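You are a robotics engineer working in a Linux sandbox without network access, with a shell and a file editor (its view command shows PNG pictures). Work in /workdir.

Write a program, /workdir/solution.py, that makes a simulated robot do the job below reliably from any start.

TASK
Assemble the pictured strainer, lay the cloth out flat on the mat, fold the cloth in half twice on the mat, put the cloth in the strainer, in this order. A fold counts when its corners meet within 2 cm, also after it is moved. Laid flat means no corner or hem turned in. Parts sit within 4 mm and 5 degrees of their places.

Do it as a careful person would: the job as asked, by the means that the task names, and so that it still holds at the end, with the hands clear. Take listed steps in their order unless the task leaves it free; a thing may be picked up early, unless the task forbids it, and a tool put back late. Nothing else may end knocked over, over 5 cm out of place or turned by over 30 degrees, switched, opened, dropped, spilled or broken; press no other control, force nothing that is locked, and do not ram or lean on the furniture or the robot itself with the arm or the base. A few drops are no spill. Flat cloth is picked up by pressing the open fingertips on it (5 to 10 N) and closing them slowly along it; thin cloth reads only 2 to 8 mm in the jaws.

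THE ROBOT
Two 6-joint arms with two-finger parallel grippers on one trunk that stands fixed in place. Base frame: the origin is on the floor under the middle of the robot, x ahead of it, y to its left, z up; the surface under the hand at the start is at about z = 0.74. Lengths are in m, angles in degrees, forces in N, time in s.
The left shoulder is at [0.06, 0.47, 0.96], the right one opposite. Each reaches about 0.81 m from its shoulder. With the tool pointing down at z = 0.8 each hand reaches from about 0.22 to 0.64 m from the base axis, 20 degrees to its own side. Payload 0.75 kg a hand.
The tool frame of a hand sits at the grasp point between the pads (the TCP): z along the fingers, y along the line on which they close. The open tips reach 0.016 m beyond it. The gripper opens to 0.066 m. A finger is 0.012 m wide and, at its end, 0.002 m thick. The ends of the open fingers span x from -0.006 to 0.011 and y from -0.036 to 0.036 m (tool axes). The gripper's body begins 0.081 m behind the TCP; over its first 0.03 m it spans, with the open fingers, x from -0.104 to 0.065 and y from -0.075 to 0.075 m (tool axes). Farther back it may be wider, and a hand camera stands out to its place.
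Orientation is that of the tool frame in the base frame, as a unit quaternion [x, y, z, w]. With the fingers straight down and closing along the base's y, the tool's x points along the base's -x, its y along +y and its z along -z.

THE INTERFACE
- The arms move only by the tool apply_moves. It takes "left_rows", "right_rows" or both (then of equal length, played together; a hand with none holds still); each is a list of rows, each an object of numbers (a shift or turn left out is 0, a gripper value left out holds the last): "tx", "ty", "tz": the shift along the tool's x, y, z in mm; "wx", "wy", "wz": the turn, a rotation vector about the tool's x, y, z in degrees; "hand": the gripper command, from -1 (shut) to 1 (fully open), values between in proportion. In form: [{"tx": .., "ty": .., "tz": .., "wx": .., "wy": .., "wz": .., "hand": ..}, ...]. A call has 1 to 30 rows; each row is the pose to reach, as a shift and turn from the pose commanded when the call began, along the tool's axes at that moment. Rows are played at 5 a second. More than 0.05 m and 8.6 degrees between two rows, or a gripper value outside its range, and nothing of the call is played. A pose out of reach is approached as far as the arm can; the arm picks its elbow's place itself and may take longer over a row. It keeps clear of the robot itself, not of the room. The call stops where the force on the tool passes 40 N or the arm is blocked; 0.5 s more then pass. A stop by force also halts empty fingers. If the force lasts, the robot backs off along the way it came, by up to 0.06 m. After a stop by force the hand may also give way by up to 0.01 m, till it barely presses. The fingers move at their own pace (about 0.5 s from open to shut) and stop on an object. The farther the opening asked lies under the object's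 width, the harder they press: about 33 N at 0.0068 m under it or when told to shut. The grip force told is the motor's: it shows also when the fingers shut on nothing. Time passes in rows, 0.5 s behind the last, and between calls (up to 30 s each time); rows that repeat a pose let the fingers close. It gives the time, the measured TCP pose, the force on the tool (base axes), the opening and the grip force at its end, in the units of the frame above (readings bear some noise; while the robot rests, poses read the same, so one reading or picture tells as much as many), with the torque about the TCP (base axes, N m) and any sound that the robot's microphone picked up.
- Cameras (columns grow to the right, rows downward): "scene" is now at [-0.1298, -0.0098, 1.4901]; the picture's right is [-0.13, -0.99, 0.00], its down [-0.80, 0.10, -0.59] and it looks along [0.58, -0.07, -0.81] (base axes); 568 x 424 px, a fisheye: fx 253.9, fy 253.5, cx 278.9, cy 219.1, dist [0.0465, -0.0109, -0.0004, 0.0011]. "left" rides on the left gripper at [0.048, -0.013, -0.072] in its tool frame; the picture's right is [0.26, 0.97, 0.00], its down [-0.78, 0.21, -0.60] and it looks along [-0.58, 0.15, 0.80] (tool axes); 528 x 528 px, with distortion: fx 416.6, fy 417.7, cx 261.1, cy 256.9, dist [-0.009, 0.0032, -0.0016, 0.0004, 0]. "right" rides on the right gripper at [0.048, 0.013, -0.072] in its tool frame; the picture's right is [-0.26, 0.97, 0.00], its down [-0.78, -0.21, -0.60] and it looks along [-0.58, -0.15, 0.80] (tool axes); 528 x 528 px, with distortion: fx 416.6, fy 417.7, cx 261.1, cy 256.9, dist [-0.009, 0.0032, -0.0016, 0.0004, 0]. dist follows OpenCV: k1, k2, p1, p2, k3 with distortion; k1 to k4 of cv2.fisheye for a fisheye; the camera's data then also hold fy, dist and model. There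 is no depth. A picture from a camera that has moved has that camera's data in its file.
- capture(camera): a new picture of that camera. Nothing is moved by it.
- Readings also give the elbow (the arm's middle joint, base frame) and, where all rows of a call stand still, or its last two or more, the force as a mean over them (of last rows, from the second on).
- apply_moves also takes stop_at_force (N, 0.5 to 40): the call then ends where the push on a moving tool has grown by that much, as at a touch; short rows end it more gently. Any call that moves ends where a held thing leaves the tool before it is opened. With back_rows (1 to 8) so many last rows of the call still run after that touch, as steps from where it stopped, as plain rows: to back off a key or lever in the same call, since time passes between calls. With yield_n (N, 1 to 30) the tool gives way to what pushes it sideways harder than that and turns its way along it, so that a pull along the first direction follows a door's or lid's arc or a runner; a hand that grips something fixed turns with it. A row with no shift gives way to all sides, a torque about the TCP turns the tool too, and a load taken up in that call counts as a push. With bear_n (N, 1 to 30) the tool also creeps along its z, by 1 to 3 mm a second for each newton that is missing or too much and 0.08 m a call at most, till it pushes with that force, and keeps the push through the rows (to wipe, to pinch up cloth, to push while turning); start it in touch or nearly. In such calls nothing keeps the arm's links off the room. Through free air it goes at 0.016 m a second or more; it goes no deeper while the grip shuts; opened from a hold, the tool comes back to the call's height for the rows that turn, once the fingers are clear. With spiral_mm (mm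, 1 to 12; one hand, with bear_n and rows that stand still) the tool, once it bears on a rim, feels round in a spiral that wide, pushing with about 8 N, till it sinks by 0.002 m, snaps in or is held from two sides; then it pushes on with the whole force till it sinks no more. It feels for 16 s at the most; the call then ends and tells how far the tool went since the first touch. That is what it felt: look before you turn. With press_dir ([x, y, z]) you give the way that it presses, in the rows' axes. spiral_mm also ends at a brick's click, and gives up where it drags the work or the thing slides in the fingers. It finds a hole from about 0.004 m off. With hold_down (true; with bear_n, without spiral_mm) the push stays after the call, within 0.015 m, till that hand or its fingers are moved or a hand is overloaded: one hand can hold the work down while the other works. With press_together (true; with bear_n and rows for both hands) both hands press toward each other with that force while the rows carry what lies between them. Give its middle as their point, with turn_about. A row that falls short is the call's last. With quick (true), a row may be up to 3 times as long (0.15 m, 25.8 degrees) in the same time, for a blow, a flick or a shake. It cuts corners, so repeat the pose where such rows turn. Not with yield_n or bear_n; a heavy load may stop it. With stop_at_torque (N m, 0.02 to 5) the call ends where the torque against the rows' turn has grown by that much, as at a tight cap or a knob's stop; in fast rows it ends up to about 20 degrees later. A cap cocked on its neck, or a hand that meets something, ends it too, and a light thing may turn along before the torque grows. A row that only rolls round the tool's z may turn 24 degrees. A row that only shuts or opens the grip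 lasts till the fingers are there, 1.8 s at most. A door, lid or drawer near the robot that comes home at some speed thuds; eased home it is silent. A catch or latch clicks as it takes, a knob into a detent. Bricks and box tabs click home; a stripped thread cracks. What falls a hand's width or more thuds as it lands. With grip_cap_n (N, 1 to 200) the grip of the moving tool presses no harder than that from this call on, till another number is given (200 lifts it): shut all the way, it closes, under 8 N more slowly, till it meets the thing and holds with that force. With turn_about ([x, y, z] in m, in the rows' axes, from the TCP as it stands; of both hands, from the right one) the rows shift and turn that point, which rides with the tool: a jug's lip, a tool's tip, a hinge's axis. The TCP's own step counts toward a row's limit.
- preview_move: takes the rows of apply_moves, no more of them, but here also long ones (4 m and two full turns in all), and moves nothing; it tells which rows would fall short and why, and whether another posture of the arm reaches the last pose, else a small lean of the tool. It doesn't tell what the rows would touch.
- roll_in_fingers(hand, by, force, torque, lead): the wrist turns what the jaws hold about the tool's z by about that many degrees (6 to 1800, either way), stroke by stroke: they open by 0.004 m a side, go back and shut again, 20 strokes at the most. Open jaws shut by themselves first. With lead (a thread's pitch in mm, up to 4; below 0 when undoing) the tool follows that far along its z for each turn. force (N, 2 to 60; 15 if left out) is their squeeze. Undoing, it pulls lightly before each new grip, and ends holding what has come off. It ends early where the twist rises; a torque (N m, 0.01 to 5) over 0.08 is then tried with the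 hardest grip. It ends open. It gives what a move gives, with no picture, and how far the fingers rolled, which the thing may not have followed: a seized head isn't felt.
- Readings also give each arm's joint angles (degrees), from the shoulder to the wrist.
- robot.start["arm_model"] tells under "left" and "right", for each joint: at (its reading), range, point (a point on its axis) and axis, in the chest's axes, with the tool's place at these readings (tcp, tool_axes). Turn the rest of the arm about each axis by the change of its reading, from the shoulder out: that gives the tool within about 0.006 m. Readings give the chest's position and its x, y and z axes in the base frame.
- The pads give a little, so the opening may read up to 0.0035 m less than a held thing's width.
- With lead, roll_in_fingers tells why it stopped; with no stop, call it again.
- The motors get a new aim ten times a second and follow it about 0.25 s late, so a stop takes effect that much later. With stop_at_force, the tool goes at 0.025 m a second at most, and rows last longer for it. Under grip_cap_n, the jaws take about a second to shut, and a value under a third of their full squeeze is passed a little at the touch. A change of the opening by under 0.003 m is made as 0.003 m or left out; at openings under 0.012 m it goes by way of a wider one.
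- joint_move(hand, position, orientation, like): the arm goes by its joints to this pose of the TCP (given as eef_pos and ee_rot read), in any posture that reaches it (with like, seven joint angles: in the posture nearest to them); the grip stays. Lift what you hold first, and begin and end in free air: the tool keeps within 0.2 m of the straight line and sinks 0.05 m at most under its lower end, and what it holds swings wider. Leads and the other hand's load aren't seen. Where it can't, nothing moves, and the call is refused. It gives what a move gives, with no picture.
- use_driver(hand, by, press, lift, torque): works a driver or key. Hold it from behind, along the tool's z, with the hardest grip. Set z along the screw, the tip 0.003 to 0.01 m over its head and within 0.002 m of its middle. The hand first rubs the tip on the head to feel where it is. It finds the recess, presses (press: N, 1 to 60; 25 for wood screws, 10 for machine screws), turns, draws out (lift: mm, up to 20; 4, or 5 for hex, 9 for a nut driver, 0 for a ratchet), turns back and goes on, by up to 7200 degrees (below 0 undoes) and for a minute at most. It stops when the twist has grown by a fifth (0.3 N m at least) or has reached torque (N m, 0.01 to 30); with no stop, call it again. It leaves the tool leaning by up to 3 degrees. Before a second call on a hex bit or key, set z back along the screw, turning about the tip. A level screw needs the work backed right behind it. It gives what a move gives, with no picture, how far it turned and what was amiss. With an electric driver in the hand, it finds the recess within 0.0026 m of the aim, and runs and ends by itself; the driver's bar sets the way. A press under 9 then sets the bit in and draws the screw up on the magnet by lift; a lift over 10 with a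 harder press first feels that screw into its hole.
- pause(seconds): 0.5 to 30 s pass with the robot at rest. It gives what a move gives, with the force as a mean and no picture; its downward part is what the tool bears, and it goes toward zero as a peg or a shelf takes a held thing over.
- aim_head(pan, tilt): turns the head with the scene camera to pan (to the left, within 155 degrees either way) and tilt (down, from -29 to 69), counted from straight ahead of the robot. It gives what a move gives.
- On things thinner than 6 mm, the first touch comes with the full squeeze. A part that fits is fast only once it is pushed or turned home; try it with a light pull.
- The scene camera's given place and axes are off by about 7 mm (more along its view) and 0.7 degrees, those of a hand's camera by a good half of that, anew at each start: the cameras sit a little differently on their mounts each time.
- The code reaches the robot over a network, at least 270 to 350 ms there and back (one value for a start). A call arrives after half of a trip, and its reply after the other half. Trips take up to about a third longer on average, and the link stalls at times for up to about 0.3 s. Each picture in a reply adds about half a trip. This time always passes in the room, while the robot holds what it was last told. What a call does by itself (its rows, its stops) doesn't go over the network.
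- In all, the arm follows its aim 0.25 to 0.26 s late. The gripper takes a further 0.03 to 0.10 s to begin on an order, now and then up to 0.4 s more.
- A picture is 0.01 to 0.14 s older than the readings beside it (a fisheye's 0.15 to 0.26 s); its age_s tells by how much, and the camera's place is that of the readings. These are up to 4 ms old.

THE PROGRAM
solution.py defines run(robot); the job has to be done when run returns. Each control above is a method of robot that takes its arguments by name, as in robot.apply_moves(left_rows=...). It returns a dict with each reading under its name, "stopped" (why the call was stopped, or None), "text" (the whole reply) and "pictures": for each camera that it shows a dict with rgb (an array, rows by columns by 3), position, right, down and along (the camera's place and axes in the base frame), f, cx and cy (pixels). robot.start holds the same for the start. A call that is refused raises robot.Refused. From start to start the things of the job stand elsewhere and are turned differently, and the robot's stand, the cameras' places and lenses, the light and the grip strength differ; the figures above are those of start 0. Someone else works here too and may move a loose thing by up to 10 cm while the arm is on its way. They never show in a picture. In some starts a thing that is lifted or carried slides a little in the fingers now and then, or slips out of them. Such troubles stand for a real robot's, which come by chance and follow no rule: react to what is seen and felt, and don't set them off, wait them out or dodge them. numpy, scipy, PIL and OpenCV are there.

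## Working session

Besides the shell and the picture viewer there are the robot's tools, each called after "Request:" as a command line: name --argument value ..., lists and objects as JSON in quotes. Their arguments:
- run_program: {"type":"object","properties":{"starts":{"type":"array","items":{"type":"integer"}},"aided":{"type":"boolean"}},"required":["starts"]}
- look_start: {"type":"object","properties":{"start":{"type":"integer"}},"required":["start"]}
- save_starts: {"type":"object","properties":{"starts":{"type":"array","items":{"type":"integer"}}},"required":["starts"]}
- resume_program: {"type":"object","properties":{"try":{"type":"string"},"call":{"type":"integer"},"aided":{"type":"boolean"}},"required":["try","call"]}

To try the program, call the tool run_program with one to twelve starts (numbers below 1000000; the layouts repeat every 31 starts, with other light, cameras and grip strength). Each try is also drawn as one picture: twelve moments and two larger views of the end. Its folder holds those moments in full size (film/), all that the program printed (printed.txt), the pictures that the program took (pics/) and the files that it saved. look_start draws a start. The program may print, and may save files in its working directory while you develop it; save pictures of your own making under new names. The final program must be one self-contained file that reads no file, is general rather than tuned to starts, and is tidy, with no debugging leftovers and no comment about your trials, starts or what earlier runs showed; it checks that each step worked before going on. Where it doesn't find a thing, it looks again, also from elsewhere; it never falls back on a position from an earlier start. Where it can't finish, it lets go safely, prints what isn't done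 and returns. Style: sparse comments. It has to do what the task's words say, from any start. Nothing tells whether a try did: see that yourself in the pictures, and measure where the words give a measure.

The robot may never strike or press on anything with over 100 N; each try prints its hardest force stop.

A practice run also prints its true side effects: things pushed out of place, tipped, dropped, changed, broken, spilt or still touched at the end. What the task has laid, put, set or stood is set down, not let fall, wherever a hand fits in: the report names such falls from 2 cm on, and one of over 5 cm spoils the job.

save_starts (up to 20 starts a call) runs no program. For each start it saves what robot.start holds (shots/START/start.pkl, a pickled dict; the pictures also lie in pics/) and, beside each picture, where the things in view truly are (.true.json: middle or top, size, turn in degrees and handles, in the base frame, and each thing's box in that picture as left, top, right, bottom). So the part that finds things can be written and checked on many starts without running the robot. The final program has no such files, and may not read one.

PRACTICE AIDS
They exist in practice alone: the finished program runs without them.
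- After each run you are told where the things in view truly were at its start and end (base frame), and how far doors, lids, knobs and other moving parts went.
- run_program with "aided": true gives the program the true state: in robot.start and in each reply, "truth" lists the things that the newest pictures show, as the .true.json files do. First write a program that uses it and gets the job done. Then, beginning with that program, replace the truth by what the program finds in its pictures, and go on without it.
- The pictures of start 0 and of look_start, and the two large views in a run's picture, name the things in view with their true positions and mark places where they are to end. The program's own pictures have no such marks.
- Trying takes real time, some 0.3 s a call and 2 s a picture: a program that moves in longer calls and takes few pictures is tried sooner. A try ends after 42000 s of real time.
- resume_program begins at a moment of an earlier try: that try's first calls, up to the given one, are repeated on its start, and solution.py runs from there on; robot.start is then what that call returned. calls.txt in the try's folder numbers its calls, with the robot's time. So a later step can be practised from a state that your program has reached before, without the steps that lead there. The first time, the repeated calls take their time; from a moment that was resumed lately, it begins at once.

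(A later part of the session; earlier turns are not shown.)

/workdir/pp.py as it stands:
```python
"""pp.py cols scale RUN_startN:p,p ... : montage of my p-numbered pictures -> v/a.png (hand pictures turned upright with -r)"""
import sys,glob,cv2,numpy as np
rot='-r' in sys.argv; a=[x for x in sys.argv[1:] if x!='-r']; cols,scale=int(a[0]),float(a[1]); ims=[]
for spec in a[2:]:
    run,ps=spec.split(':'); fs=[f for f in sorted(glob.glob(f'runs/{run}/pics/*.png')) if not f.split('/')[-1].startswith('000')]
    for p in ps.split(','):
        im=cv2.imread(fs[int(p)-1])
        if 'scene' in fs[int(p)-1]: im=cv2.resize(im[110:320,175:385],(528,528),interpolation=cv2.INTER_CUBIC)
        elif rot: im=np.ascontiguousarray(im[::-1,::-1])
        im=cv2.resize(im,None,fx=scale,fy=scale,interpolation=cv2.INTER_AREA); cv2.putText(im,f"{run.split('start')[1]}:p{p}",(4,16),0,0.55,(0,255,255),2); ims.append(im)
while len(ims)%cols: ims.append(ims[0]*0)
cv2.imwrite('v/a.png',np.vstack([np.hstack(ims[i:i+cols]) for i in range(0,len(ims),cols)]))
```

```bash
cd /workdir && cat src/50_assembly.py
```

```text
# ---------------------------------------------------------------- assembling

SQUARE_IN_HAND = np.r_[0.004, 0.008, 0.003, np.radians([4, 0.5, 2])]
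IN_HAND = np.r_[0.004, 0.008, 0.003, np.radians([4, 12, 2])]
NEAR_SEAT = np.r_[0.004, 0.004, 0.004, np.radians([2, 6, 1.5])]
VIEW_ERROR = np.r_[0.002, 0.002, 0.0005, np.radians([0.05, 0.05, 0.3])]
# A part that is held up is rubbed to and fro: x and y in mm, heading in degrees.
RUBS = [(4.5, 0, 0), (-5.5, 0, 0.8), (3, 5, 0), (6.5, 0, 0.8)]
BODY = HAND.points[HAND.points[:, 2] < -0.075]


def finger_points(opening):
    return np.array([[x * (0.006 + 0.15 * back), side * (opening / 2 + outer * (0.002 + 0.42 * back)), TIP - back]
                     for back in np.arange(0, 0.07, 0.004) for side in (1, -1) for x in (1, -1) for outer in (0, 1)])


def clearance(points, obstacles):
    return min([1] + [shape.distance(S, points) for shape, S in obstacles])


def plan_grasp(arm, middle, looks, thickness, depth, rolls, obstacles, tilt=0):
    """The most upright reachable tool pose astride a bar that keeps the hand off the obstacles, and its opening; or None."""
    best = np.inf, None
    for look, roll, pitch in itertools.product(looks, rolls, range(-24, 25, 6)):
        cost = abs(roll) / 8 + abs(pitch) / 12
        R = turn(toward(look) * np.radians(tilt + roll)) @ tool_down(look, pitch)
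        T = pose(middle + R[:, 2] * (depth - TIP), R)
        opening = thickness * (np.cos(np.radians(roll)) + abs(np.sin(np.radians(roll)))) + 0.012
        T = shifted(T, UP * max(0, TABLE + 0.0005 - apply(T, finger_points(opening))[:, 2].min()))
        if cost > best[0] or any(arm.reach(S, margin=4) is None for S in (T, shifted(T, UP * 0.07), backed(T, 0.09))):
            continue
        room = clearance(apply(T, np.r_[finger_points(opening), BODY, BODY - [0, 0, 0.03]]), obstacles)
        cost += 700 * max(0, 0.004 - room) + abs(arm.reach(T)[5]) / 10
        if room > 0 and cost < best[0]:
            best = cost, (T, opening)
    return best[1]


def squared(held):
    """A held rail's pose once its bar lies flat against the pads."""
    across = max((side * held[:3, axis] for side in (1, -1) for axis in (0, 2)), key=lambda v: v[1])
    R = turn(unit(np.cross(across, [0, 1, 0])) * np.arccos(np.clip(across[1], -1, 1))) @ held[:3, :3]
    return pose(apply(held, BAR) * [1, 0, 1] - R @ BAR, R)


def offset(shape, A, B):
    return norm(apply(A, shape.points) - apply(B, shape.points)).max()


class Assembly:
    def __init__(self, rig, mat):
        self.rig, self.mat = rig, mat
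        self.dish = None
        self.filled = []
        self.loose = []
        self.notch_heading = None
        self.held = None
        self.taken_from = None
        self.sieve = None
        self.side_turns = [0, -30]
        self.doubts = 0

    def fixed(self):
        return [(DISH, self.dish)] + [(RAIL, self.dish @ seat) for seat in self.filled]

    def ground(self, p):
        return MAT_TOP if square_distance(self.mat, p) < MAT_HALF else TABLE

    def stand_by(self):
        self.rig.go({self.rig.left: pose([0.3, self.mat[1, 3] + 0.2, 1.0], tool_down(-65, 10))})

    def side_views(self, target):
        """The left hand's pictures from two sides of the dish, each trued on its rim. They renew its pose while no sieve hides it."""
        rig = self.rig
        yaw = next((yaw for yaw in (-62, -70, -78) if rig.vantage(rig.left, target, yaw, 15, 0.37, 0) is not None), -86)
        self.side_turns.reverse()
        views = sum((rig.look_at(rig.left, target, yaw + turned, 15, 0.37, 0) for turned in self.side_turns), [])
        if not views:
            raise Failed('the left hand does not get to see the dish')
        dish, agree = fit([DISH_RIM], views, self.dish, ON_TABLE, (0.008, 0.004, 0.002), self.fixed()[1:])
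        dbg('side dish', len(views), agree, mm(difference(dish, self.dish)))  # DBG
        if agree > 0.25 and len(self.filled) < 3:
            self.dish = dish
        for view in views:
            dish, agree = fit([DISH_RIM], [view], self.dish, VIEW_ERROR, (0.006, 0.003, 0.002), self.fixed()[1:])
            if agree > 0.25:
                view.T = self.dish @ inverse(dish) @ view.T
        return views

    def close_on(self, arm, part, grasp, opening, widths, unmoved=lambda: True):
        """Go down to the grasp and shut; returns the part's pose in the hand, or comes back up without it."""
        rig = self.rig
        rig.move(arm, backed(grasp, 0.035), width=opening)
        rig.settle([arm], 0.0012, 0.7, 3)
        if unmoved() and rig.move(arm, grasp, step=0.012) and (rig.settle([arm], 0.0022, 0.7, 2) or rig.arrived(arm, 0.005, 2)):
            dbg('at grasp', mm(difference(arm.tool(), grasp)), arm.width, opening)  # DBG
            rig.grip([arm], 0)
            dbg('gripped', arm.width, mm(difference(arm.tool(), grasp)))  # DBG
            if widths[0] < arm.width < widths[1] and unmoved():
                rig.holding, self.doubts = [arm], 0
                if part[2, 3] < MAT_TOP + 0.005:
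                    self.taken_from = part
                self.held = inverse(arm.tool()) @ part
                return self.held
            rig.grip([arm], opening)
        rig.move(arm, backed(grasp, 0.09))

    def let_go(self, arm, opening):
        self.rig.holding = []
        self.rig.grip([arm], opening)
        self.rig.move(arm, backed(arm.tool(arm.goal), 0.04), step=0.015)
        self.rig.rise(arm, 0.07, FULL_OPEN)

    def put_back(self, arm):
        """Stand a part that did not go in where it was taken from."""
        if arm.width > 0.003:
            self.rig.park(self.rig.other(arm))
            place = self.taken_from @ inverse(self.held)
            if self.rig.move(arm, shifted(place, UP * max(0, arm.tool(arm.goal)[2, 3] - place[2, 3])), step=0.025):
                self.rig.move(arm, place, step=0.008)

    def persist(self, step, *arguments):
        """Repeat a step until it works."""
        for _ in range(10):
            dbg_time()  # DBG
            try:
                if step(*arguments):
                    return True
            except self.rig.troubles:
                dbg('TROUBLE', traceback.format_exc())  # DBG
                self.loose, self.sieve = [], None
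                for arm in self.rig.holding:
                    with contextlib.suppress(Failed):
                        self.put_back(arm)
                    self.let_go(arm, 0.03)
        return False

    def measure_held(self, shapes, held, target):
        """The held part's pose in the right hand, or None if it is not seen there."""
        views, tool = self.side_views(target), self.rig.right.tool()
        best, square = (0, None), shapes == [RAIL] and self.rig.right.width < 0.0165
        if square:
            held = squared(held)
        for slide, tilt in itertools.product((0, -0.02, 0.02), (0, -0.12, 0.12)):
            guess = tool @ pose([slide, 0, 0], turn([0, tilt, 0])) @ held
            part, agree = fit(shapes, views, guess, SQUARE_IN_HAND if square else IN_HAND, others=self.fixed())
            best = max(best, (agree, part), key=lambda b: b[0])
            if agree > 0.6:
                break
        dbg('held', best[0], best[1] is not None and mm(difference(best[1], tool @ held)))  # DBG
        return inverse(tool) @ best[1] if best[0] > 0.3 else None

    def lower_into(self, shapes, held, seat, hover):
        """Bring the held part over its seat, line it up and ease it in, or else put it back. True if it went in."""
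        rig, arm = self.rig, self.rig.right
        for _ in range(5):
            if not rig.move(arm, shifted(self.dish @ seat, UP * hover) @ inverse(held), step=0.03) or arm.width < 0.003:
                break
            measured = self.measure_held(shapes, held, (self.dish @ seat)[:3, 3] + UP * 0.03)
            if measured is None:
                continue
            change = offset(shapes[0], held, measured)
            held = self.held = measured
            if change < 0.015:
                if self.ease_in(held, self.dish @ seat):
                    return True
                rig.rise(arm, hover - (arm.tool(arm.goal) @ held)[2, 3] + (self.dish @ seat)[2, 3])
        dbg('GAVE UP', arm.width)  # DBG
        self.put_back(arm)
        return False

    def ease_in(self, held, seat):
        """Straight down, kept in line by the readings until just above the notches, and then by feel. False if the part is held up."""
        rig, arm = self.rig, self.rig.right
        trim, rubs = np.zeros(6), iter(RUBS)

        def go(height, nudges=(0,), step=0.006):
            poses = (nudged(shifted(seat, UP * height), trim + nudge) @ inverse(held) for nudge in nudges)
            if not rig.move(arm, *poses, step=step) or arm.width < 0.003:
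                raise Failed('the part was lost')
            dbg('eased', height, len(nudges), mm(difference(arm.tool() @ held, seat)))  # DBG
            return difference(arm.tool() @ held, seat)

        with contextlib.suppress(Failed):
            for aim in (0.023, 0.0195, 0.016, 0.013, 0.0105):
                error = go(aim) - np.r_[0, 0, aim, 0, 0, 0]
                if aim < 0.018 and error[2] > 0.003:
                    return False
                trim -= 0.8 * error if aim > 0.018 else np.where(np.abs(error) > [0.0002, 0.0004, 1, 1, 1, 0.002], 0.7 * error, 0)
            height = aim
            while height > 0.0014:
                aim = max(height - 0.005, -0.001)
                height = go(aim)[2]
                if height > max(aim + 0.002, 0.0014):
                    rub = next(rubs, None)
                    if rub is None:
                        break
                    nudge = np.r_[rub[0] / 1000, rub[1] / 1000, 0, 0, 0, np.radians(rub[2])]
                    height = go(height - 0.003, (0, nudge, -nudge, 0), 0.0025)[2]
            return height < 0.002
        return False

    def inspect(self, shapes, seat):
        """Where the released part is seen (None if not near its seat), and whether it sits in the seat."""
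        views = self.side_views((self.dish @ seat)[:3, 3] + UP * 0.02)
        for x, z in ((0, 0), (0, 0.008), (0.012, 0.008), (-0.012, 0.008)):
            part, agree = fit(shapes, views, shifted(self.dish @ seat, [x, 0, z]), NEAR_SEAT, others=self.fixed())
            if agree > 0.35:
                break
        dbg('inspect', agree, mm(difference(part, self.dish @ seat)), offset(shapes[0], part, self.dish @ seat))  # DBG
        return (part, offset(shapes[0], part, self.dish @ seat) < 0.0042) if agree > 0.35 else (None, False)

    # ------------------------------------------------------------ rails

    def survey(self):
        rig = self.rig
        rig.park()
        self.dish, views = find_dish(rig, self.filled)
        for yaw, shift in ((-90, 0.0), (90, 0.05)):
            views += rig.look_at(rig.right, [0.65, self.dish[1, 3] + shift, TABLE], yaw, -15, 0.42, -0.2)
        self.loose = sorted(rails_on_table(views, self.dish, self.mat, 3 - len(self.filled), self.fixed()),
                            key=lambda T: (not on_its_feet(T), T[0, 3]))
        if len(self.loose) + len(self.filled) < 3:
            over_mat = (rig.look_at(rig.right, self.mat[:3, 3] - [0.05, 0, 0], yaw, lean, 0.34, -0.2) for yaw, lean in ((10, -15), (80, -15)))
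            fallen = rail_on_mat(sum(over_mat, []), self.mat)
            if fallen is None:
                rig.park(rig.right)
                views = views[:1] + self.side_views(self.dish[:3, 3] + UP * 0.05)
                fallen = rail_on_dish(views, self.dish, self.mat, self.fixed() + [(RAIL, T) for T in self.loose])
            self.loose[:0] = [] if fallen is None else [fallen]
        dbg('true rails', [(t['centre'], t['yaw']) for t in truth('bearer rail') or []])  # DBG

    def rail_grasp(self, rail, obstacles):
        """A grasp on the rail's middle or else on an end; also its opening."""
        look = wrap(heading(rail[:, 1]) - 90, 180) - 90
        tilt = np.degrees(np.arctan2(np.cross(UP, rail[:3, 2]) @ toward(look), rail[2, 2]))
        for along in (0, -0.131, 0.131):
            grasp = plan_grasp(self.rig.right, apply(rail, BAR + [0, along, 0]), [look], 0.016, 0.0085, range(-44, 45, 4), obstacles,
                               0.6 * wrap(tilt, 90))
            if grasp:
                return grasp
        raise Failed('a rail lies out of reach')

    def well_held(self):
        """Whether the rail is held from above by its middle. Caught by its edges, it may turn flat in the fingers at any time."""
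        if self.rig.right.width < 0.0165:
            self.held = squared(self.held)
        return abs(self.held[1, 2]) < 0.42 and self.held[2, 2] < 0 and abs(self.held[0, 3]) < 0.06

    def stand(self, obstacles):
        """Stand the held rail where the hand can take it from above, and return its pose there."""
        rig, arm = self.rig, self.rig.right
        start, carried = arm.tool(arm.goal), np.r_[apply(self.held, RAIL.points), finger_points(0.03), BODY]
        for x in sorted(np.arange(0.16, 0.35, 0.01), key=lambda x: abs(x - 0.25)):
            place = pose(self.dish[:3, 3] + [x, -0.02, 0], spin(0 if (start @ self.held)[1, 1] > 0 else 180))
            end = place @ inverse(self.held)
            if arm.reach(end) is not None and all(clearance(apply(backed(end, back), carried), obstacles) > 0.012 for back in (0, 0.03)):
                break
        else:
            raise Failed('there is no room for the rail')
        for height in np.arange(0.01, 0.1, 0.015):
            route = [pose(at(T[:3, 3], max(start[2, 3], end[2, 3]) + height), T[:3, :3]) for T in (start, end)]
            swept = (apply(nudged(route[0], difference(*route[::-1]) * s), carried) for s in np.linspace(0, 1, 12))
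            if all(clearance(points, obstacles) > 0.004 for points in swept):
                break
        dbg('stand', height, end[:3, 2], end[:3, 3])  # DBG
        if rig.move(arm, *route, step=0.012) and not self.well_held():
            rig.move(arm, place @ inverse(self.held), step=0.005)
            dbg('stood', arm.width, mm(difference(arm.tool(), end)))  # DBG
            self.let_go(arm, 0.032)
            return place

    def meeting(self, place):
        """Poses in which the left hand takes the rail by its top from the right one, and in which it stands it at the place."""
        left, right = self.rig.arms
        for (y, roll), along, end, look, yaw in itertools.product(((0, 45), (0, 60), (0, 30), (0, 85), (0.06, 85), (-0.06, 95)),
                                                                  (0.06, -0.06, 0.08, -0.08), (90, -90), (90, -90), (0, 180)):
            rail = pose([0.42, y, 0.93], turn([-np.radians(roll), 0, 0]) @ spin(end))
            grip = pose(BAR + [0, along, 0.0075], tool_down(look))
            giving, taking, standing = rail @ inverse(self.held), rail @ grip, place @ pose([0, 0, 0], spin(yaw)) @ grip
            joints = [arm.reach(T, margin=6) for arm, T in ((left, taking), (right, giving), (left, standing), (left, backed(taking, 0.09)))]
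            if all(q is not None for q in joints) and abs(joints[0][5] - joints[2][5]) < 2.6 and arm_gap({left: joints[0], right: joints[1]}) > 0.01:
                dbg('meeting', along, roll, end, look, yaw)  # DBG
                return giving, grip, standing
        raise Failed('the hands cannot pass the rail')

    def hand_over(self):
        """A rail that fell on its side is passed to the left hand, which stands it on the mat. Returns its pose there."""
        rig, (left, right) = self.rig, self.rig.arms
        place = pose([self.mat[0, 3] - 0.09, 0.6 * self.mat[1, 3], MAT_TOP])
        rig.park(left)
        if not (rig.rise(right, 0.09) and rig.move(right, pose(at(self.dish[:3, 3], 0.93), right.tool(right.goal)[:3, :3]))):
            return None
        self.well_held()
        giving, grip, standing = self.meeting(place)
        rig.go({right: giving}, None)
        rig.settle([right], 0.002, 1, 2)
        rail = right.tool() @ self.held
        rig.go({left: backed(rail @ grip, 0.09)})
        if right.width < 0.011 or self.close_on(left, rail, rail @ grip, 0.036, (0.011, 0.025)) is None:
            self.put_back(right)
            return self.let_go(right, 0.03)
        self.let_go(right, 0.036)
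        rig.holding, self.taken_from = [left], place
        rig.park(right)
        rig.go({left: shifted(standing, UP * 0.1)}, None)
        stood = rig.move(left, shifted(standing, UP * 0.012), step=0.02) and left.width > 0.011
        if stood:
            rig.settle([left], 0.0015, 0.7, 2)
            rig.move(left, standing, step=0.005, force=-3 * UP)
        dbg('stood', stood, left.width, mm(difference(left.tool(), standing)))  # DBG
        self.let_go(left, 0.032)
        rig.park(left)
        return place if stood else None

    def take_rail(self, rail, anew=2):
        """Pick the rail up; returns its pose in the hand, or None. One that is badly held is put down and taken anew."""
        rig, arm = self.rig, self.rig.right
        obstacles = self.fixed() + [(RAIL, T) for T in self.loose]
        rig.go({arm: backed(self.rail_grasp(rail, obstacles)[0], 0.09)})
        if self.ground(apply(rail, BAR)) == TABLE:
            spread, least = (ON_TABLE, 0.4) if rail[2, 3] < MAT_TOP + 0.005 and np.abs(rail[2, :3]).max() > 0.99 else (NEAR_SEAT, 0.1)
            seen, agree = fit([RAIL], [rig.look(arm)], rail, spread, (0.008, 0.004, 0.002), obstacles)
            dbg('rail again', agree, mm(difference(seen, rail)))  # DBG
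            self.doubts = self.doubts + 1 if agree < least else 0
            if self.doubts in (1, 2):
                return None
            rail = rail if self.doubts else seen
        grasp, opening = self.rail_grasp(rail, obstacles)
        dbg('grasp', grasp[:3, 3], grasp[:3, 2], opening)  # DBG
        if self.close_on(arm, rail, grasp, opening, (0.011, 0.025)) is None:
            return None
        if not self.well_held():
            place = self.stand(obstacles) if -self.held[2, 2] > abs(self.held[1, 2]) - 0.05 else self.hand_over()
            if rig.stopped or not rig.holding:
                return self.take_rail(place, anew - 1) if place is not None and anew else None
        if rig.rise(arm, max(TABLE + 0.072 - (arm.tool(arm.goal) @ self.held)[2, 3], 0.035)) and self.well_held():
            return self.held

    def set_rail(self, seat):
        """One try at the seat. A rail that is left askew in it is the next to be taken."""
        if not self.loose:
            self.survey()
        if not self.loose:
            return False
        self.stand_by()
        held = self.take_rail(self.loose.pop(0))
        went_in = held is not None and self.lower_into([RAIL], held, seat, 0.034)
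        if self.rig.holding:
            self.let_go(self.rig.right, 0.03)
        rail, done = self.inspect([RAIL], seat) if went_in else (None, False)
        if done:
            self.filled.append(seat)
        else:
            self.loose = [] if rail is None else [rail] + self.loose
        return done

    # ------------------------------------------------------------ sieve

    def sight_sieve(self, arm, place, distance=0.36):
        for _ in range(2):
            views = self.rig.look_at(arm, at(place, 0.776), arm.bearing(place), -18, distance, -0.2)
            sieve = find_sieve(views, place, self.ground(place)) if views else None
            if sieve is None or norm(sieve[:2, 3] - place[:2]) < 0.06:
                break
            place = sieve[:3, 3]
        return sieve

    def notch_side(self, sieve):
        """The sieve's pose with the notched walls on its y axis."""
        options, views = [sieve, sieve @ pose([0, 0, 0], spin(90))], []
        for yaw in (45, 80, 15):
            look = yaw + heading(sieve[:, 0])
            views += self.rig.look_at(self.rig.left, sieve[:3, 3] - toward(look) * 0.08, look, 12, 0.33, 0)
            contrasts = [notch_contrast(views, T) for T in options]
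            dbg('notches', len(views), contrasts)  # DBG
            if abs(contrasts[0] - contrasts[1]) > 0.15:
                break
        return options[int(np.argmax(contrasts))]

    def take_sieve(self, arm, sieve, wall):
        """Grip the middle of a wall (its heading from the sieve's x); returns the sieve's pose in the hand, or None."""
        def plan(sieve):
            looks = heading(sieve[:, 0]) + wall + np.array([90, -90])
            grasp = plan_grasp(arm, apply(sieve, toward(wall) * 0.1045 + UP * 0.026), looks, 0.012, 0.01, [0], [])
            if not grasp:
                raise Failed('the sieve stands out of reach')
            return grasp

        def unmoved():
            """Whether the sieve is still seen in its place. After two doubts in a row, it is the close view that is at fault."""
            now, agree = fit([SIEVE_RIM], [self.rig.look(arm)], seen, ON_TABLE, (0.006, 0.003, 0.002))
            dbg('unmoved?', agree, mm(difference(now, seen)), truth('strainer') and truth('strainer')[0]['centre'], seen[:2, 3])  # DBG
            self.doubts += agree < 0.25
            return agree >= 0.25 or self.doubts > 2

        self.rig.go({arm: backed(plan(sieve)[0], 0.1)})
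        seen, agree = fit([SIEVE_RIM], [self.rig.look(arm)], sieve, ON_TABLE, (0.006, 0.003, 0.002))
        dbg('sieve again', agree, mm(difference(seen, sieve)))  # DBG
        return self.close_on(arm, seen, *plan(seen), (0.003, 0.011), unmoved) if agree > 0.4 else None

    def fetch_sieve(self, place):
        """The left hand stands the sieve on the mat, where the right hand reaches it, with its notches along y."""
        rig, arm = self.rig, self.rig.left
        for shift in (0.33, 0.1, 0.5) if self.notch_heading is None else (0.05, 0.33, 0.5):
            sieve = self.sight_sieve(arm, self.mat[:3, 3] + [-0.06, shift, 0], 0.42)
            if sieve is not None:
                break
        else:
            return False
        if self.notch_heading is None:
            sieve = self.notch_side(sieve)
            rig.rise(arm, 0.06)
        elif abs(wrap(heading(sieve[:, 0]) - self.notch_heading, 180)) > 45:
            sieve = sieve @ pose([0, 0, 0], spin(90))
        if norm(apply(sieve, [0, 0.1, 0]) - arm.shoulder) > norm(apply(sieve, [0, -0.1, 0]) - arm.shoulder) or sieve[1, 1] < -0.8:
            sieve = sieve @ pose([0, 0, 0], spin(180))
        held = self.take_sieve(arm, sieve, 90)
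        if held is None:
            return False
        start, high = arm.tool(arm.goal) @ held, MAT_TOP + 0.035
        clear = at([place[0, 3], self.mat[1, 3] + 0.03], high)
        turns = [pose(clear, spin(a)) for a in np.linspace(heading(start[:, 0]), heading(place[:, 0]), 5)]
        route = [shifted(start, UP * 0.04)] + turns + [shifted(place, UP * 0.035)]
        carried = rig.move(arm, *(T @ inverse(held) for T in route), step=0.025)
        dbg('carried', carried, arm.width, mm(difference(arm.tool(), arm.tool(arm.goal))))  # DBG
        self.notch_heading = heading((arm.tool() @ held)[:, 0])
        if carried:
            rig.move(arm, place @ inverse(held), step=0.007, force=-2 * UP)
        self.let_go(arm, 0.026)
        return carried

    def set_sieve(self):
        """One try at the sieve. One that is left askew on the rails is taken from there at the next."""
        rig, arm = self.rig, self.rig.right
        middle, sieve, self.sieve = self.mat[:3, 3], self.sieve, None
        place = pose([middle[0] - 0.065, np.clip(0, middle[1] - 0.05, middle[1] + 0.05), MAT_TOP], self.dish[:3, :3])
        if sieve is None:
            rig.park()
            if self.fetch_sieve(place):
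                rig.park(rig.left)
                sieve = self.sight_sieve(arm, place[:3, 3])
        else:
            self.stand_by()
        held = None if sieve is None else self.take_sieve(arm, sieve, 180)
        if held is None:
            return False
        went_in = rig.rise(arm, TABLE + 0.095 - (arm.tool() @ held)[2, 3]) and self.lower_into([SIEVE, SIEVE_RIM], held, SIEVE_SEAT, 0.04)
        self.let_go(arm, 0.024)
        if not went_in:
            rig.park(arm)
        self.sieve, done = self.inspect([SIEVE, SIEVE_RIM], SIEVE_SEAT)
        return done


def assemble(rig, mat):
    """Returns the sieve's pose."""
    work = Assembly(rig, mat)
    if not all(work.persist(work.set_rail, seat) for seat in RAIL_SEATS):
        raise Failed('a rail could not be set into its notches')
    if not work.persist(work.set_sieve):
        raise Failed('the sieve could not be set on the rails')
    rig.park()
    return work.dish @ SIEVE_SEAT
```

```bash
cd /workdir && cat src/15_shapes.py src/40_parts.py
```

```text
# ---------------------------------------------------------------- fitting shapes to pictures

class Shape:
    """A rigid thing made of boxes (low corner, high corner; mm), with points along their edges."""

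    def __init__(self, boxes, feature, keep=None, spacing=6):
        self.boxes = np.array(boxes, float) / 1000
        self.feature = feature
        points, tangents = [], []
        for box in self.boxes:
            for axis, ends in itertools.product(range(3), itertools.product((0, 1), repeat=2)):
                length = box[1, axis] - box[0, axis]
                count = int(length * 1000 / (spacing if length > 0.04 else 3))
                edge = np.tile(box[np.insert(ends, axis, 0), range(3)], (count, 1))
                edge[:, axis] += (np.arange(count) + 0.5) * length / max(count, 1)
                points.append(edge)
                tangents.append(np.tile(np.eye(3)[axis], (count, 1)))
        points, tangents = np.concatenate(points), np.concatenate(tangents)
        kept = np.ones(len(points), bool) if keep is None else keep(points * 1000)
        self.points, self.tangents = points[kept], tangents[kept]

    def depth(self, T, eye, targets):
        """How far along the rays from the eye to the targets the thing is met (1 is at the target)."""
        origin = apply(inverse(T), eye)
        rays = apply(inverse(T), targets) - origin
        t = (self.boxes - origin)[None] / np.where(np.abs(rays) < 1e-9, 1e-9, rays)[:, None, None]
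        enter, leave = t.min(2).max(2), t.max(2).min(2)
        return np.where((enter < leave) & (leave > 0), enter, np.inf).min(1)

    def outline(self, view, T, others=()):
        """The edge points on the visible silhouette: their indices, pixels and outward pixel normals."""
        P = apply(T, self.points)
        side = unit(np.cross(self.tangents @ T[:3, :3].T, P - view.eye)) * 0.0005
        a, b = (np.isfinite(self.depth(T, view.eye, P + s * side)) for s in (1, -1))
        on = a != b
        P, side, tangents = P[on], (side * np.where(a, -1, 1)[:, None])[on], self.tangents[on] @ T[:3, :3].T
        beyond = P + side * norm(P - view.eye)[:, None] / view.f[0] * 5000
        free = ~np.isfinite(self.depth(T, view.eye, beyond))
        for shape, S in others:
            free &= shape.depth(S, view.eye, beyond) > (99 if shape.feature is self.feature else 1)
            free &= shape.depth(S, view.eye, P - side) > 1
        pixels = view.project(P)
        normals = unit(view.project(P + 0.001 * tangents) - pixels)[:, ::-1] * [1, -1]
        normals *= np.sign(((view.project(P + side) - pixels) * normals).sum(1))[:, None]
        free &= view.sample(~view.hidden, pixels) > 0.99
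        return np.flatnonzero(on)[free], pixels[free], normals[free]

    def edges(self, view, T, reach, others=(), innermost=False):
        """Where the outline is seen, up to reach (m) away: points, pixels, normals, and which sought and found run along y."""
        chosen, pixels, normals = self.outline(view, T, others)
        points, lengthwise = self.points[chosen], self.tangents[chosen, 1] > 0
        half = 1.5 if view.fisheye else 2.5
        reach = max(1.5, reach * view.f[0] / norm(T[:3, 3] - view.eye))
        k = int(2 * half)
        steps = np.arange(-int(2 * reach) - k, int(2 * reach) + k + 1) / 2
        line = pixels[:, None] + normals[:, None] * steps[None, :, None]
        value = view.sample(self.feature(view), line)
        bad = view.sample(view.hidden | view.dark, line, 1) > 0.5
        if innermost:
            value = np.minimum.accumulate(np.where(bad, 1, value), 1)
        drop = np.where(bad[:, :-2 * k] | bad[:, 2 * k:], 0, value[:, :-2 * k] - value[:, 2 * k:])
        drop += 0.3 * (value[:, k - 1:-k - 1] - value[:, k + 1:len(steps) - k + 1]) * (drop > 0)
        best = np.argmax(drop * (1 - 0.4 * (steps[k:-k] / reach) ** 2), 1)
        index = np.arange(len(points))
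        window = line[index[:, None], best[:, None] + np.arange(2 * k + 1)]
        colour = np.stack([view.sample(view.rgb[..., c], window) for c in range(3)], -1)
        contrast = colour[:, 0] - colour[:, -1]
        share = ((colour - colour[:, -1:]) * contrast[:, None]).sum(2) / ((contrast ** 2).sum(1)[:, None] + 1)
        found = window[:, 0] + normals * (np.clip(share, 0, 1).sum(1) / 2 - 0.25)[:, None]
        good = drop[index, best] > 0.45
        clear = ~bad[:, len(steps) // 2 - k] & ~bad[:, len(steps) // 2 + k]
        return points[good], found[good], normals[good], lengthwise[clear | good], lengthwise[good]

    def distance(self, T, points):
        own = apply(inverse(T), points)[:, None]
        return norm(np.maximum(np.maximum(self.boxes[:, 0] - own, own - self.boxes[:, 1]), 0)).min()


def fit(shapes, views, T, spread, reaches=(0.012, 0.006, 0.003, 0.002), others=()):
    """The pose near T that matches the views, and the share of the outline that agrees with it both ways."""
    spread, x = np.asarray(spread, float), np.zeros(6)
    pairs = list(itertools.product(shapes, views))

    def residuals(x):
        S = nudged(T, x * spread)
        return np.concatenate([misfit(view, S, edges) for (_, view), edges in zip(pairs, seen)]) / 1.5

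    for reach in reaches:
        seen = [shape.edges(view, nudged(T, x * spread), reach, others) for shape, view in pairs]
        x = least_squares(residuals, x, max(0.5, reach * 250), 3)
    sought, found = (np.concatenate([edges[k] for edges in seen]) for k in (3, 4))
    found = found[np.abs(residuals(x)) < 1]
    agree = min((found == way).sum() / max(6, (sought == way).sum()) for way in (False, True))
    dbg_fit(pairs, nudged(T, x * spread), seen, agree)  # DBG
    return nudged(T, x * spread), agree


def search(plan, image, bands, angles):
    """Best score and angle in each cell for a pattern of bands (weight, from and to |x|, from and to |y|; mm)."""
    size = int(np.hypot(max(b[2] for b in bands), max(b[4] for b in bands)) / 1000 / plan.step) + 1
    grid = np.stack(np.mgrid[-size:size + 1, -size:size + 1], -1) * plan.step * 1000
    scores = []
    for angle in angles:
        x, y = np.abs(grid @ spin(angle)[:2, :2]).transpose(2, 0, 1)
        masks = [(x >= x0) & (x <= x1) & (y >= y0) & (y <= y1) for _, x0, x1, y0, y1 in bands]
        kernel = sum(band[0] * mask / mask.sum() for band, mask in zip(bands, masks))
        scores.append(cv2.filter2D(np.float32(image), -1, np.float32(kernel), borderType=cv2.BORDER_CONSTANT))
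    return np.max(scores, 0), np.asarray(angles)[np.argmax(scores, 0)]


def best_pose(plan, score, angle, z=TABLE):
    cell = np.unravel_index(np.argmax(score), score.shape)
    return pose(at(plan.place(cell), z), spin(angle[cell])), score[cell]


def hull(plan, views, feature, alike=()):
    """The least of a feature over the views that see each cell with none of the like things in their line of sight."""
    least = np.full(plan.shape, np.inf)
    for view in views:
        value, seen = plan.map(view, feature(view))
        for shape, T in alike:
            check = seen & (value > 0.1)
            seen[check] = np.isinf(shape.depth(T, view.eye, plan.points[check]))
        least[seen] = np.minimum(least, value)[seen]
    return np.where(np.isfinite(least), least, 0)


def misfit(view, T, edges):
    points, pixels, normals = edges[:3]
    return ((view.project(apply(T, points)) - pixels) * normals).sum(1)


def ramp(value, low, high):
    return np.clip((value - low) / (high - low), 0, 1)


def woodiness(view):
    return np.maximum(ramp(view.red, -0.05, 0.12), view.clipped) * ramp(view.blue, -0.12, -0.25)


def blueness(view):
    return ramp(view.blue - 0.5 * view.red, -0.2, 0.02)


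# ---------------------------------------------------------------- the parts of the strainer

def mirrored(*boxes):
    """The boxes and their mirror images in y."""
    return list(boxes) + [[(a[0], -b[1], a[2]), (b[0], -a[1], b[2])] for a, b in boxes]


def frame(outer, inner, low, high):
    return mirrored([(-outer, inner, low), (outer, outer, high)]) + [
        [(inner, -outer, low), (outer, outer, high)], [(-outer, -outer, low), (-inner, outer, high)]]


def off_notches(p):
    return (np.abs(p[:, :2]).min(1) < 100) & ((np.abs(p[:, 0]) > 100) | (np.abs(wrap(p[:, 0], 75)) > 13))


def lit_blue(view):
    return blueness(view) + view.light


def lit_wood(view):
    return 0.5 * np.maximum(woodiness(view), view.clipped) + view.light


# Each part's origin is in the middle of its underside. Rails and notches run along y.
DISH = Shape(frame(120, 113, 0, 50), blueness)
DISH_RIM = Shape([[(-120, -120, 47.5), (120, 120, 48)], [(-118, -118, 48), (118, 118, 50)]], lit_blue, off_notches)
RAIL = Shape([[(-8, -136, 8), (8, 136, 24)]] + mirrored([(-8, 122, 0), (8, 136, 8)], [(-8, 110, 24), (8, 136, 34)]), woodiness)
SIEVE = Shape(frame(108, 101, 0, 36), woodiness, lambda p: (np.abs(p[:, :2]).max(1) > 107) & ((p[:, 2] > 1) | off_notches(p)))
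SIEVE_RIM = Shape(frame(108, 101, 35.5, 36), lit_wood, lambda p: (p[:, 2] > 35.9) & (np.abs(p[:, :2]).max(1) < 102))
RAIL_SEATS = [pose([x, 0, 0.034]) for x in (-0.075, 0, 0.075)]
SIEVE_SEAT = pose([0, 0, 0.051])
MESH_HEIGHT = 0.011
BAR = np.array([0, 0, 0.016])
LEANING = np.r_[0.01, 0.01, 0.002, np.radians([1, 8, 3])]
ASKEW = np.r_[0.01, 0.01, 0.01, np.radians([8, 8, 4])]


def dish_in(views, centre, half_x, half_y):
    plan = Plan(at(centre, TABLE + 0.04), half_x, half_y, 0.004)
    image = cv2.morphologyEx(hull(plan, views, blueness), cv2.MORPH_CLOSE, disc(5))
    bands = [(1, 0, 116, 0, 116), (-0.4, 128, 148, 0, 116), (-0.4, 0, 116, 128, 148)]
    return best_pose(plan, *search(plan, image, bands, range(-42, 45, 3)))


def find_dish(rig, rails):
    """The dish's pose, and a picture from above it. The rails are those seated on it."""
    for tilt in (45, 52):
        rig.take(rig.robot.aim_head(pan=0, tilt=tilt))
        T, score = dish_in([rig.look()], [0.48, -0.2], 0.26, 0.5)
        if score > 0.3:
            views = rig.look_at(rig.right, at(T[:3, 3], 0.79), 0, -18, 0.37, -0.2)
            guesses = [shifted(T, [dx, 0, 0]) for dx in ((0, -0.03, 0.03, -0.06, 0.06) if rails else (0,))]
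            T, agree = max((fit([DISH_RIM], views, S, ON_TABLE, (0.02, 0.01, 0.004, 0.002), [(RAIL, S @ seat) for seat in rails])
                            for S in guesses), key=lambda found: found[1])
            dbg('dish', score, agree, T[:3, 3], heading(T[:, 0]), truth('stoneware dish'))  # DBG
            if agree > 0.4:
                return T, views
            rig.park(rig.right)
    raise Failed('the dish was not found')


def rolled(rail, degrees):
    return rail @ pose(BAR, turn([0, np.radians(degrees), 0])) @ pose(-BAR)


def grounded(rail):
    return shifted(rail, UP * (TABLE - apply(rail, RAIL.points)[:, 2].min()))


def on_its_feet(rail):
    return rail[2, 2] > 0.98 and rail[2, 3] < TABLE + 0.003


def fit_rail(views, guesses, reaches, others):
    """The best fit to the guesses, which are poses with their spreads."""
    best = None, -1
    for T, spread in guesses:
        best = max(best, fit([RAIL], views, T, spread, reaches, others), key=lambda found: found[1])
        dbg('  guess', np.round(T[:3, 2], 2), best[1]) if DBG['draw'] else None  # DBG
        if best[1] > 0.85:
            break
    return best


def rail_guesses(views, plan, alike, allowed, least):
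    """Poses at which a long wooden bar shows at the plan's height, with their scores, the likeliest first."""
    image = hull(plan, views, woodiness, alike)
    dbg_image(f'rails{plan.z:.3f}', np.uint8(image * 255))  # DBG
    bands = [(1, 0, 5, 0, 132), (-0.5, 14, 20, 0, 132), (-0.2, 0, 6, 142, 156)]
    score, angle = search(plan, image, bands, np.arange(-90, 90, 1.5))
    score[~allowed | (plan.points[..., 0] < 0.25)] = 0
    while score.max() > least:
        T, value = best_pose(plan, score, angle, plan.z - 0.018)
        score[np.all(np.abs(apply(inverse(T), plan.points)[..., :2]) < [0.014, 0.2], -1)] = 0
        yield T, value


def square_distance(T, points):
    return np.abs(apply(inverse(T), points)[..., :2]).max(-1)


def rails_on_table(views, dish, mat, count, others):
    plan = Plan([0.58, dish[1, 3], TABLE + 0.018], 0.42, 0.42, 0.002)
    rails = []
    bars = rail_guesses(views, plan, [(MAT, mat)], square_distance(dish, plan.points) > 0.125, 0.45)
    for T, score in itertools.islice(bars, count + 3):
        rolls = (0, 90, -90, 30, -30, 55, -55, 180) if score > 0.75 else (0,)
        guesses = [(grounded(rolled(T, roll)), LEANING if roll % 90 else ON_TABLE) for roll in rolls]
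        T, agree = fit_rail(views, guesses, (0.008, 0.004, 0.002), others + [(RAIL, S) for S in rails])
        dbg('rail', score, agree, apply(T, BAR), heading(T[:, 1]) - 90, T[:3, 2])  # DBG
        if agree > 0.3 and square_distance(dish, apply(T, RAIL.points)).min() > 0.112:
            rails.append(T)
        if len(rails) == count:
            break
    return rails


def rail_on_dish(views, dish, mat, others):
    """A rail that has fallen on the dish, or None."""
    best = 0.85, None
    for height in (0.046, 0.058, 0.034, 0.022):
        plan = Plan(dish[:3, 3] + UP * (height + 0.018), 0.3, 0.3, 0.002)
        bars = rail_guesses(views, plan, [(MAT, mat)] + others[1:], square_distance(dish, plan.points) < 0.19, 0.25)
        for T, score in itertools.islice(bars, 2):
            guesses = [(rolled(T, roll), ASKEW) for roll in (0, 90, -90)]
            T, agree = fit_rail(views, guesses, (0.016, 0.012, 0.008, 0.004, 0.002), others)
            dbg('fallen', height, score, agree, T[:3, 3], heading(T[:, 0]), T[:3, 2])  # DBG
            if square_distance(dish, apply(T, BAR)) < 0.16 and apply(T, BAR)[0] > 0.26:
                best = max(best, (score + agree, T), key=lambda found: found[0])
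    return best[1]


def smoothness(view):
    wood = woodiness(view) * ~view.hidden
    grain = np.log(blur(cv2.cornerMinEigenVal(view.light, 5), 1) + 1e-9)
    return wood * ramp(grain - np.average(grain, weights=wood + 1e-9), -0.4, -1.6)


def rail_on_mat(views, mat):
    """A rail that has fallen on the mat, or None. It has the mat's colour, but not its grain."""
    def contrast(T):
        outlines = [(view, *RAIL.outline(view, T)[1:]) for view in views]
        steps = [view.sample(view.light, pixels + normals) - view.sample(view.light, pixels - normals) for view, pixels, normals in outlines]
        return np.minimum(np.abs(np.concatenate(steps)), 0.12).mean()

    plan = Plan(mat[:3, 3] + UP * 0.02, 0.18, 0.18, 0.002)
    bands = [(1, 0, 5, 0, 100), (-1, 18, 26, 0, 100)]
    T, score = best_pose(plan, *search(plan, hull(plan, views, smoothness), bands, np.arange(-90, 90)))
    dbg_image('onmat', np.uint8(hull(plan, views, smoothness) * 255)); dbg('on mat', score, T[:3, 3], heading(T[:, 0]))  # DBG
    if score < 0.45:
        return None
    rails = [shifted(grounded(rolled(T, roll)), UP * (MAT_TOP - TABLE)) for roll in (0, 90, -90)]
    for step in 2 * [np.r_[T[:3, 0] * 0.001, 0, 0, 0], np.r_[0, 0, 0, UP * 0.004], np.r_[T[:3, 1] * 0.002, 0, 0, 0]]:
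        rails = [max((nudged(rail, k * step) for k in range(-8, 9)), key=contrast) for rail in rails]
    dbg('rolls', [(contrast(rail), apply(rail, BAR), heading(rail[:, 1])) for rail in rails])  # DBG
    return max(rails, key=contrast)


def find_sieve(views, centre, z, half=0.3):
    """The sieve's pose, up to a quarter turn, where it stands at height z."""
    plan = Plan(at(centre, z + 0.036), half, half, 0.002)
    light, wood, seen = plan.map(views[0], views[0].light, np.maximum(woodiness(views[0]), views[0].clipped))
    ridge = ramp(light - cv2.morphologyEx(light, cv2.MORPH_ERODE, disc(4)), 0.1, 0.5) * wood * seen
    bands = [(0.5, 101, 108, 0, 104), (0.5, 0, 104, 101, 108), (-0.5, 0, 85, 0, 85)]
    T, score = best_pose(plan, *search(plan, ridge, bands, np.arange(-45, 45, 1.5)), z)
    T, agree = fit([SIEVE_RIM], views, T, ON_TABLE, (0.006, 0.003, 0.002))
    dbg_image('sieve', np.uint8(ridge * 255))  # DBG
    dbg('sieve', score, agree, T[:3, 3], heading(T[:, 0]), truth('strainer'))  # DBG
    return T if score > 0.3 and agree > 0.5 else None


def notch_contrast(views, sieve):
    """How much darker or less wooden the notches' places are than the wall beside them, on the walls at +y and -y."""
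    values = [0.0]
    for view, side in itertools.product(views, (1, -1)):
        if side * apply(inverse(sieve), view.eye)[1] < 0.16:
            continue
        for x in (-75, 0, 75):
            spots = [[[x + dx + fine, 108 * side, z] for fine in (-3, 0, 3) for z in (2.5, 4, 5.5)] for dx in (0, -17, 17)]
            pixels = view.project(apply(sieve, np.array(spots) / 1000))
            if view.sample(~view.hidden, pixels).min() > 0.99:
                notch, before, after = view.sample(view.light + 2 * view.red, pixels).mean(1)
                values.append(min(before, after) - notch)
    return np.median(values[1:] or values)
```

```bash
cd /workdir && cat pq.py && python3 pq.py 4 0.7 072_start225:39,40,41,54 072_start224:54,55 072_start227:42,43
```

```text
"""pq.py cols scale RUN_startN:p,p ... : like pp.py, for resumed runs (counts from the end using the log)"""
import sys,glob,cv2,re,numpy as np
rot='-r' in sys.argv; a=[x for x in sys.argv[1:] if x!='-r']; cols,scale=int(a[0]),float(a[1]); ims=[]
for spec in a[2:]:
    run,ps=spec.split(':'); fs=sorted(glob.glob(f'runs/{run}/pics/*.png'),key=lambda f:int(f.split('/')[-1].split('_')[0]))
    total=int(re.findall(r' p(\d+)\]',open(f'runs/{run}/dbg.txt').read())[-1]); fs=fs[-total:]
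    for p in ps.split(','):
        im=cv2.imread(fs[int(p)-1])
        if 'scene' in fs[int(p)-1]: im=cv2.resize(im[110:320,175:385],(528,528),interpolation=cv2.INTER_CUBIC)
        elif rot: im=np.ascontiguousarray(im[::-1,::-1])
        im=cv2.resize(im,None,fx=scale,fy=scale,interpolation=cv2.INTER_AREA); cv2.putText(im,f"{run.split('start')[1]}:p{p}",(4,16),0,0.55,(0,255,255),2); ims.append(im)
while len(ims)%cols: ims.append(ims[0]*0)
cv2.imwrite('v/a.png',np.vstack([np.hstack(ims[i:i+cols]) for i in range(0,len(ims),cols)]))
```

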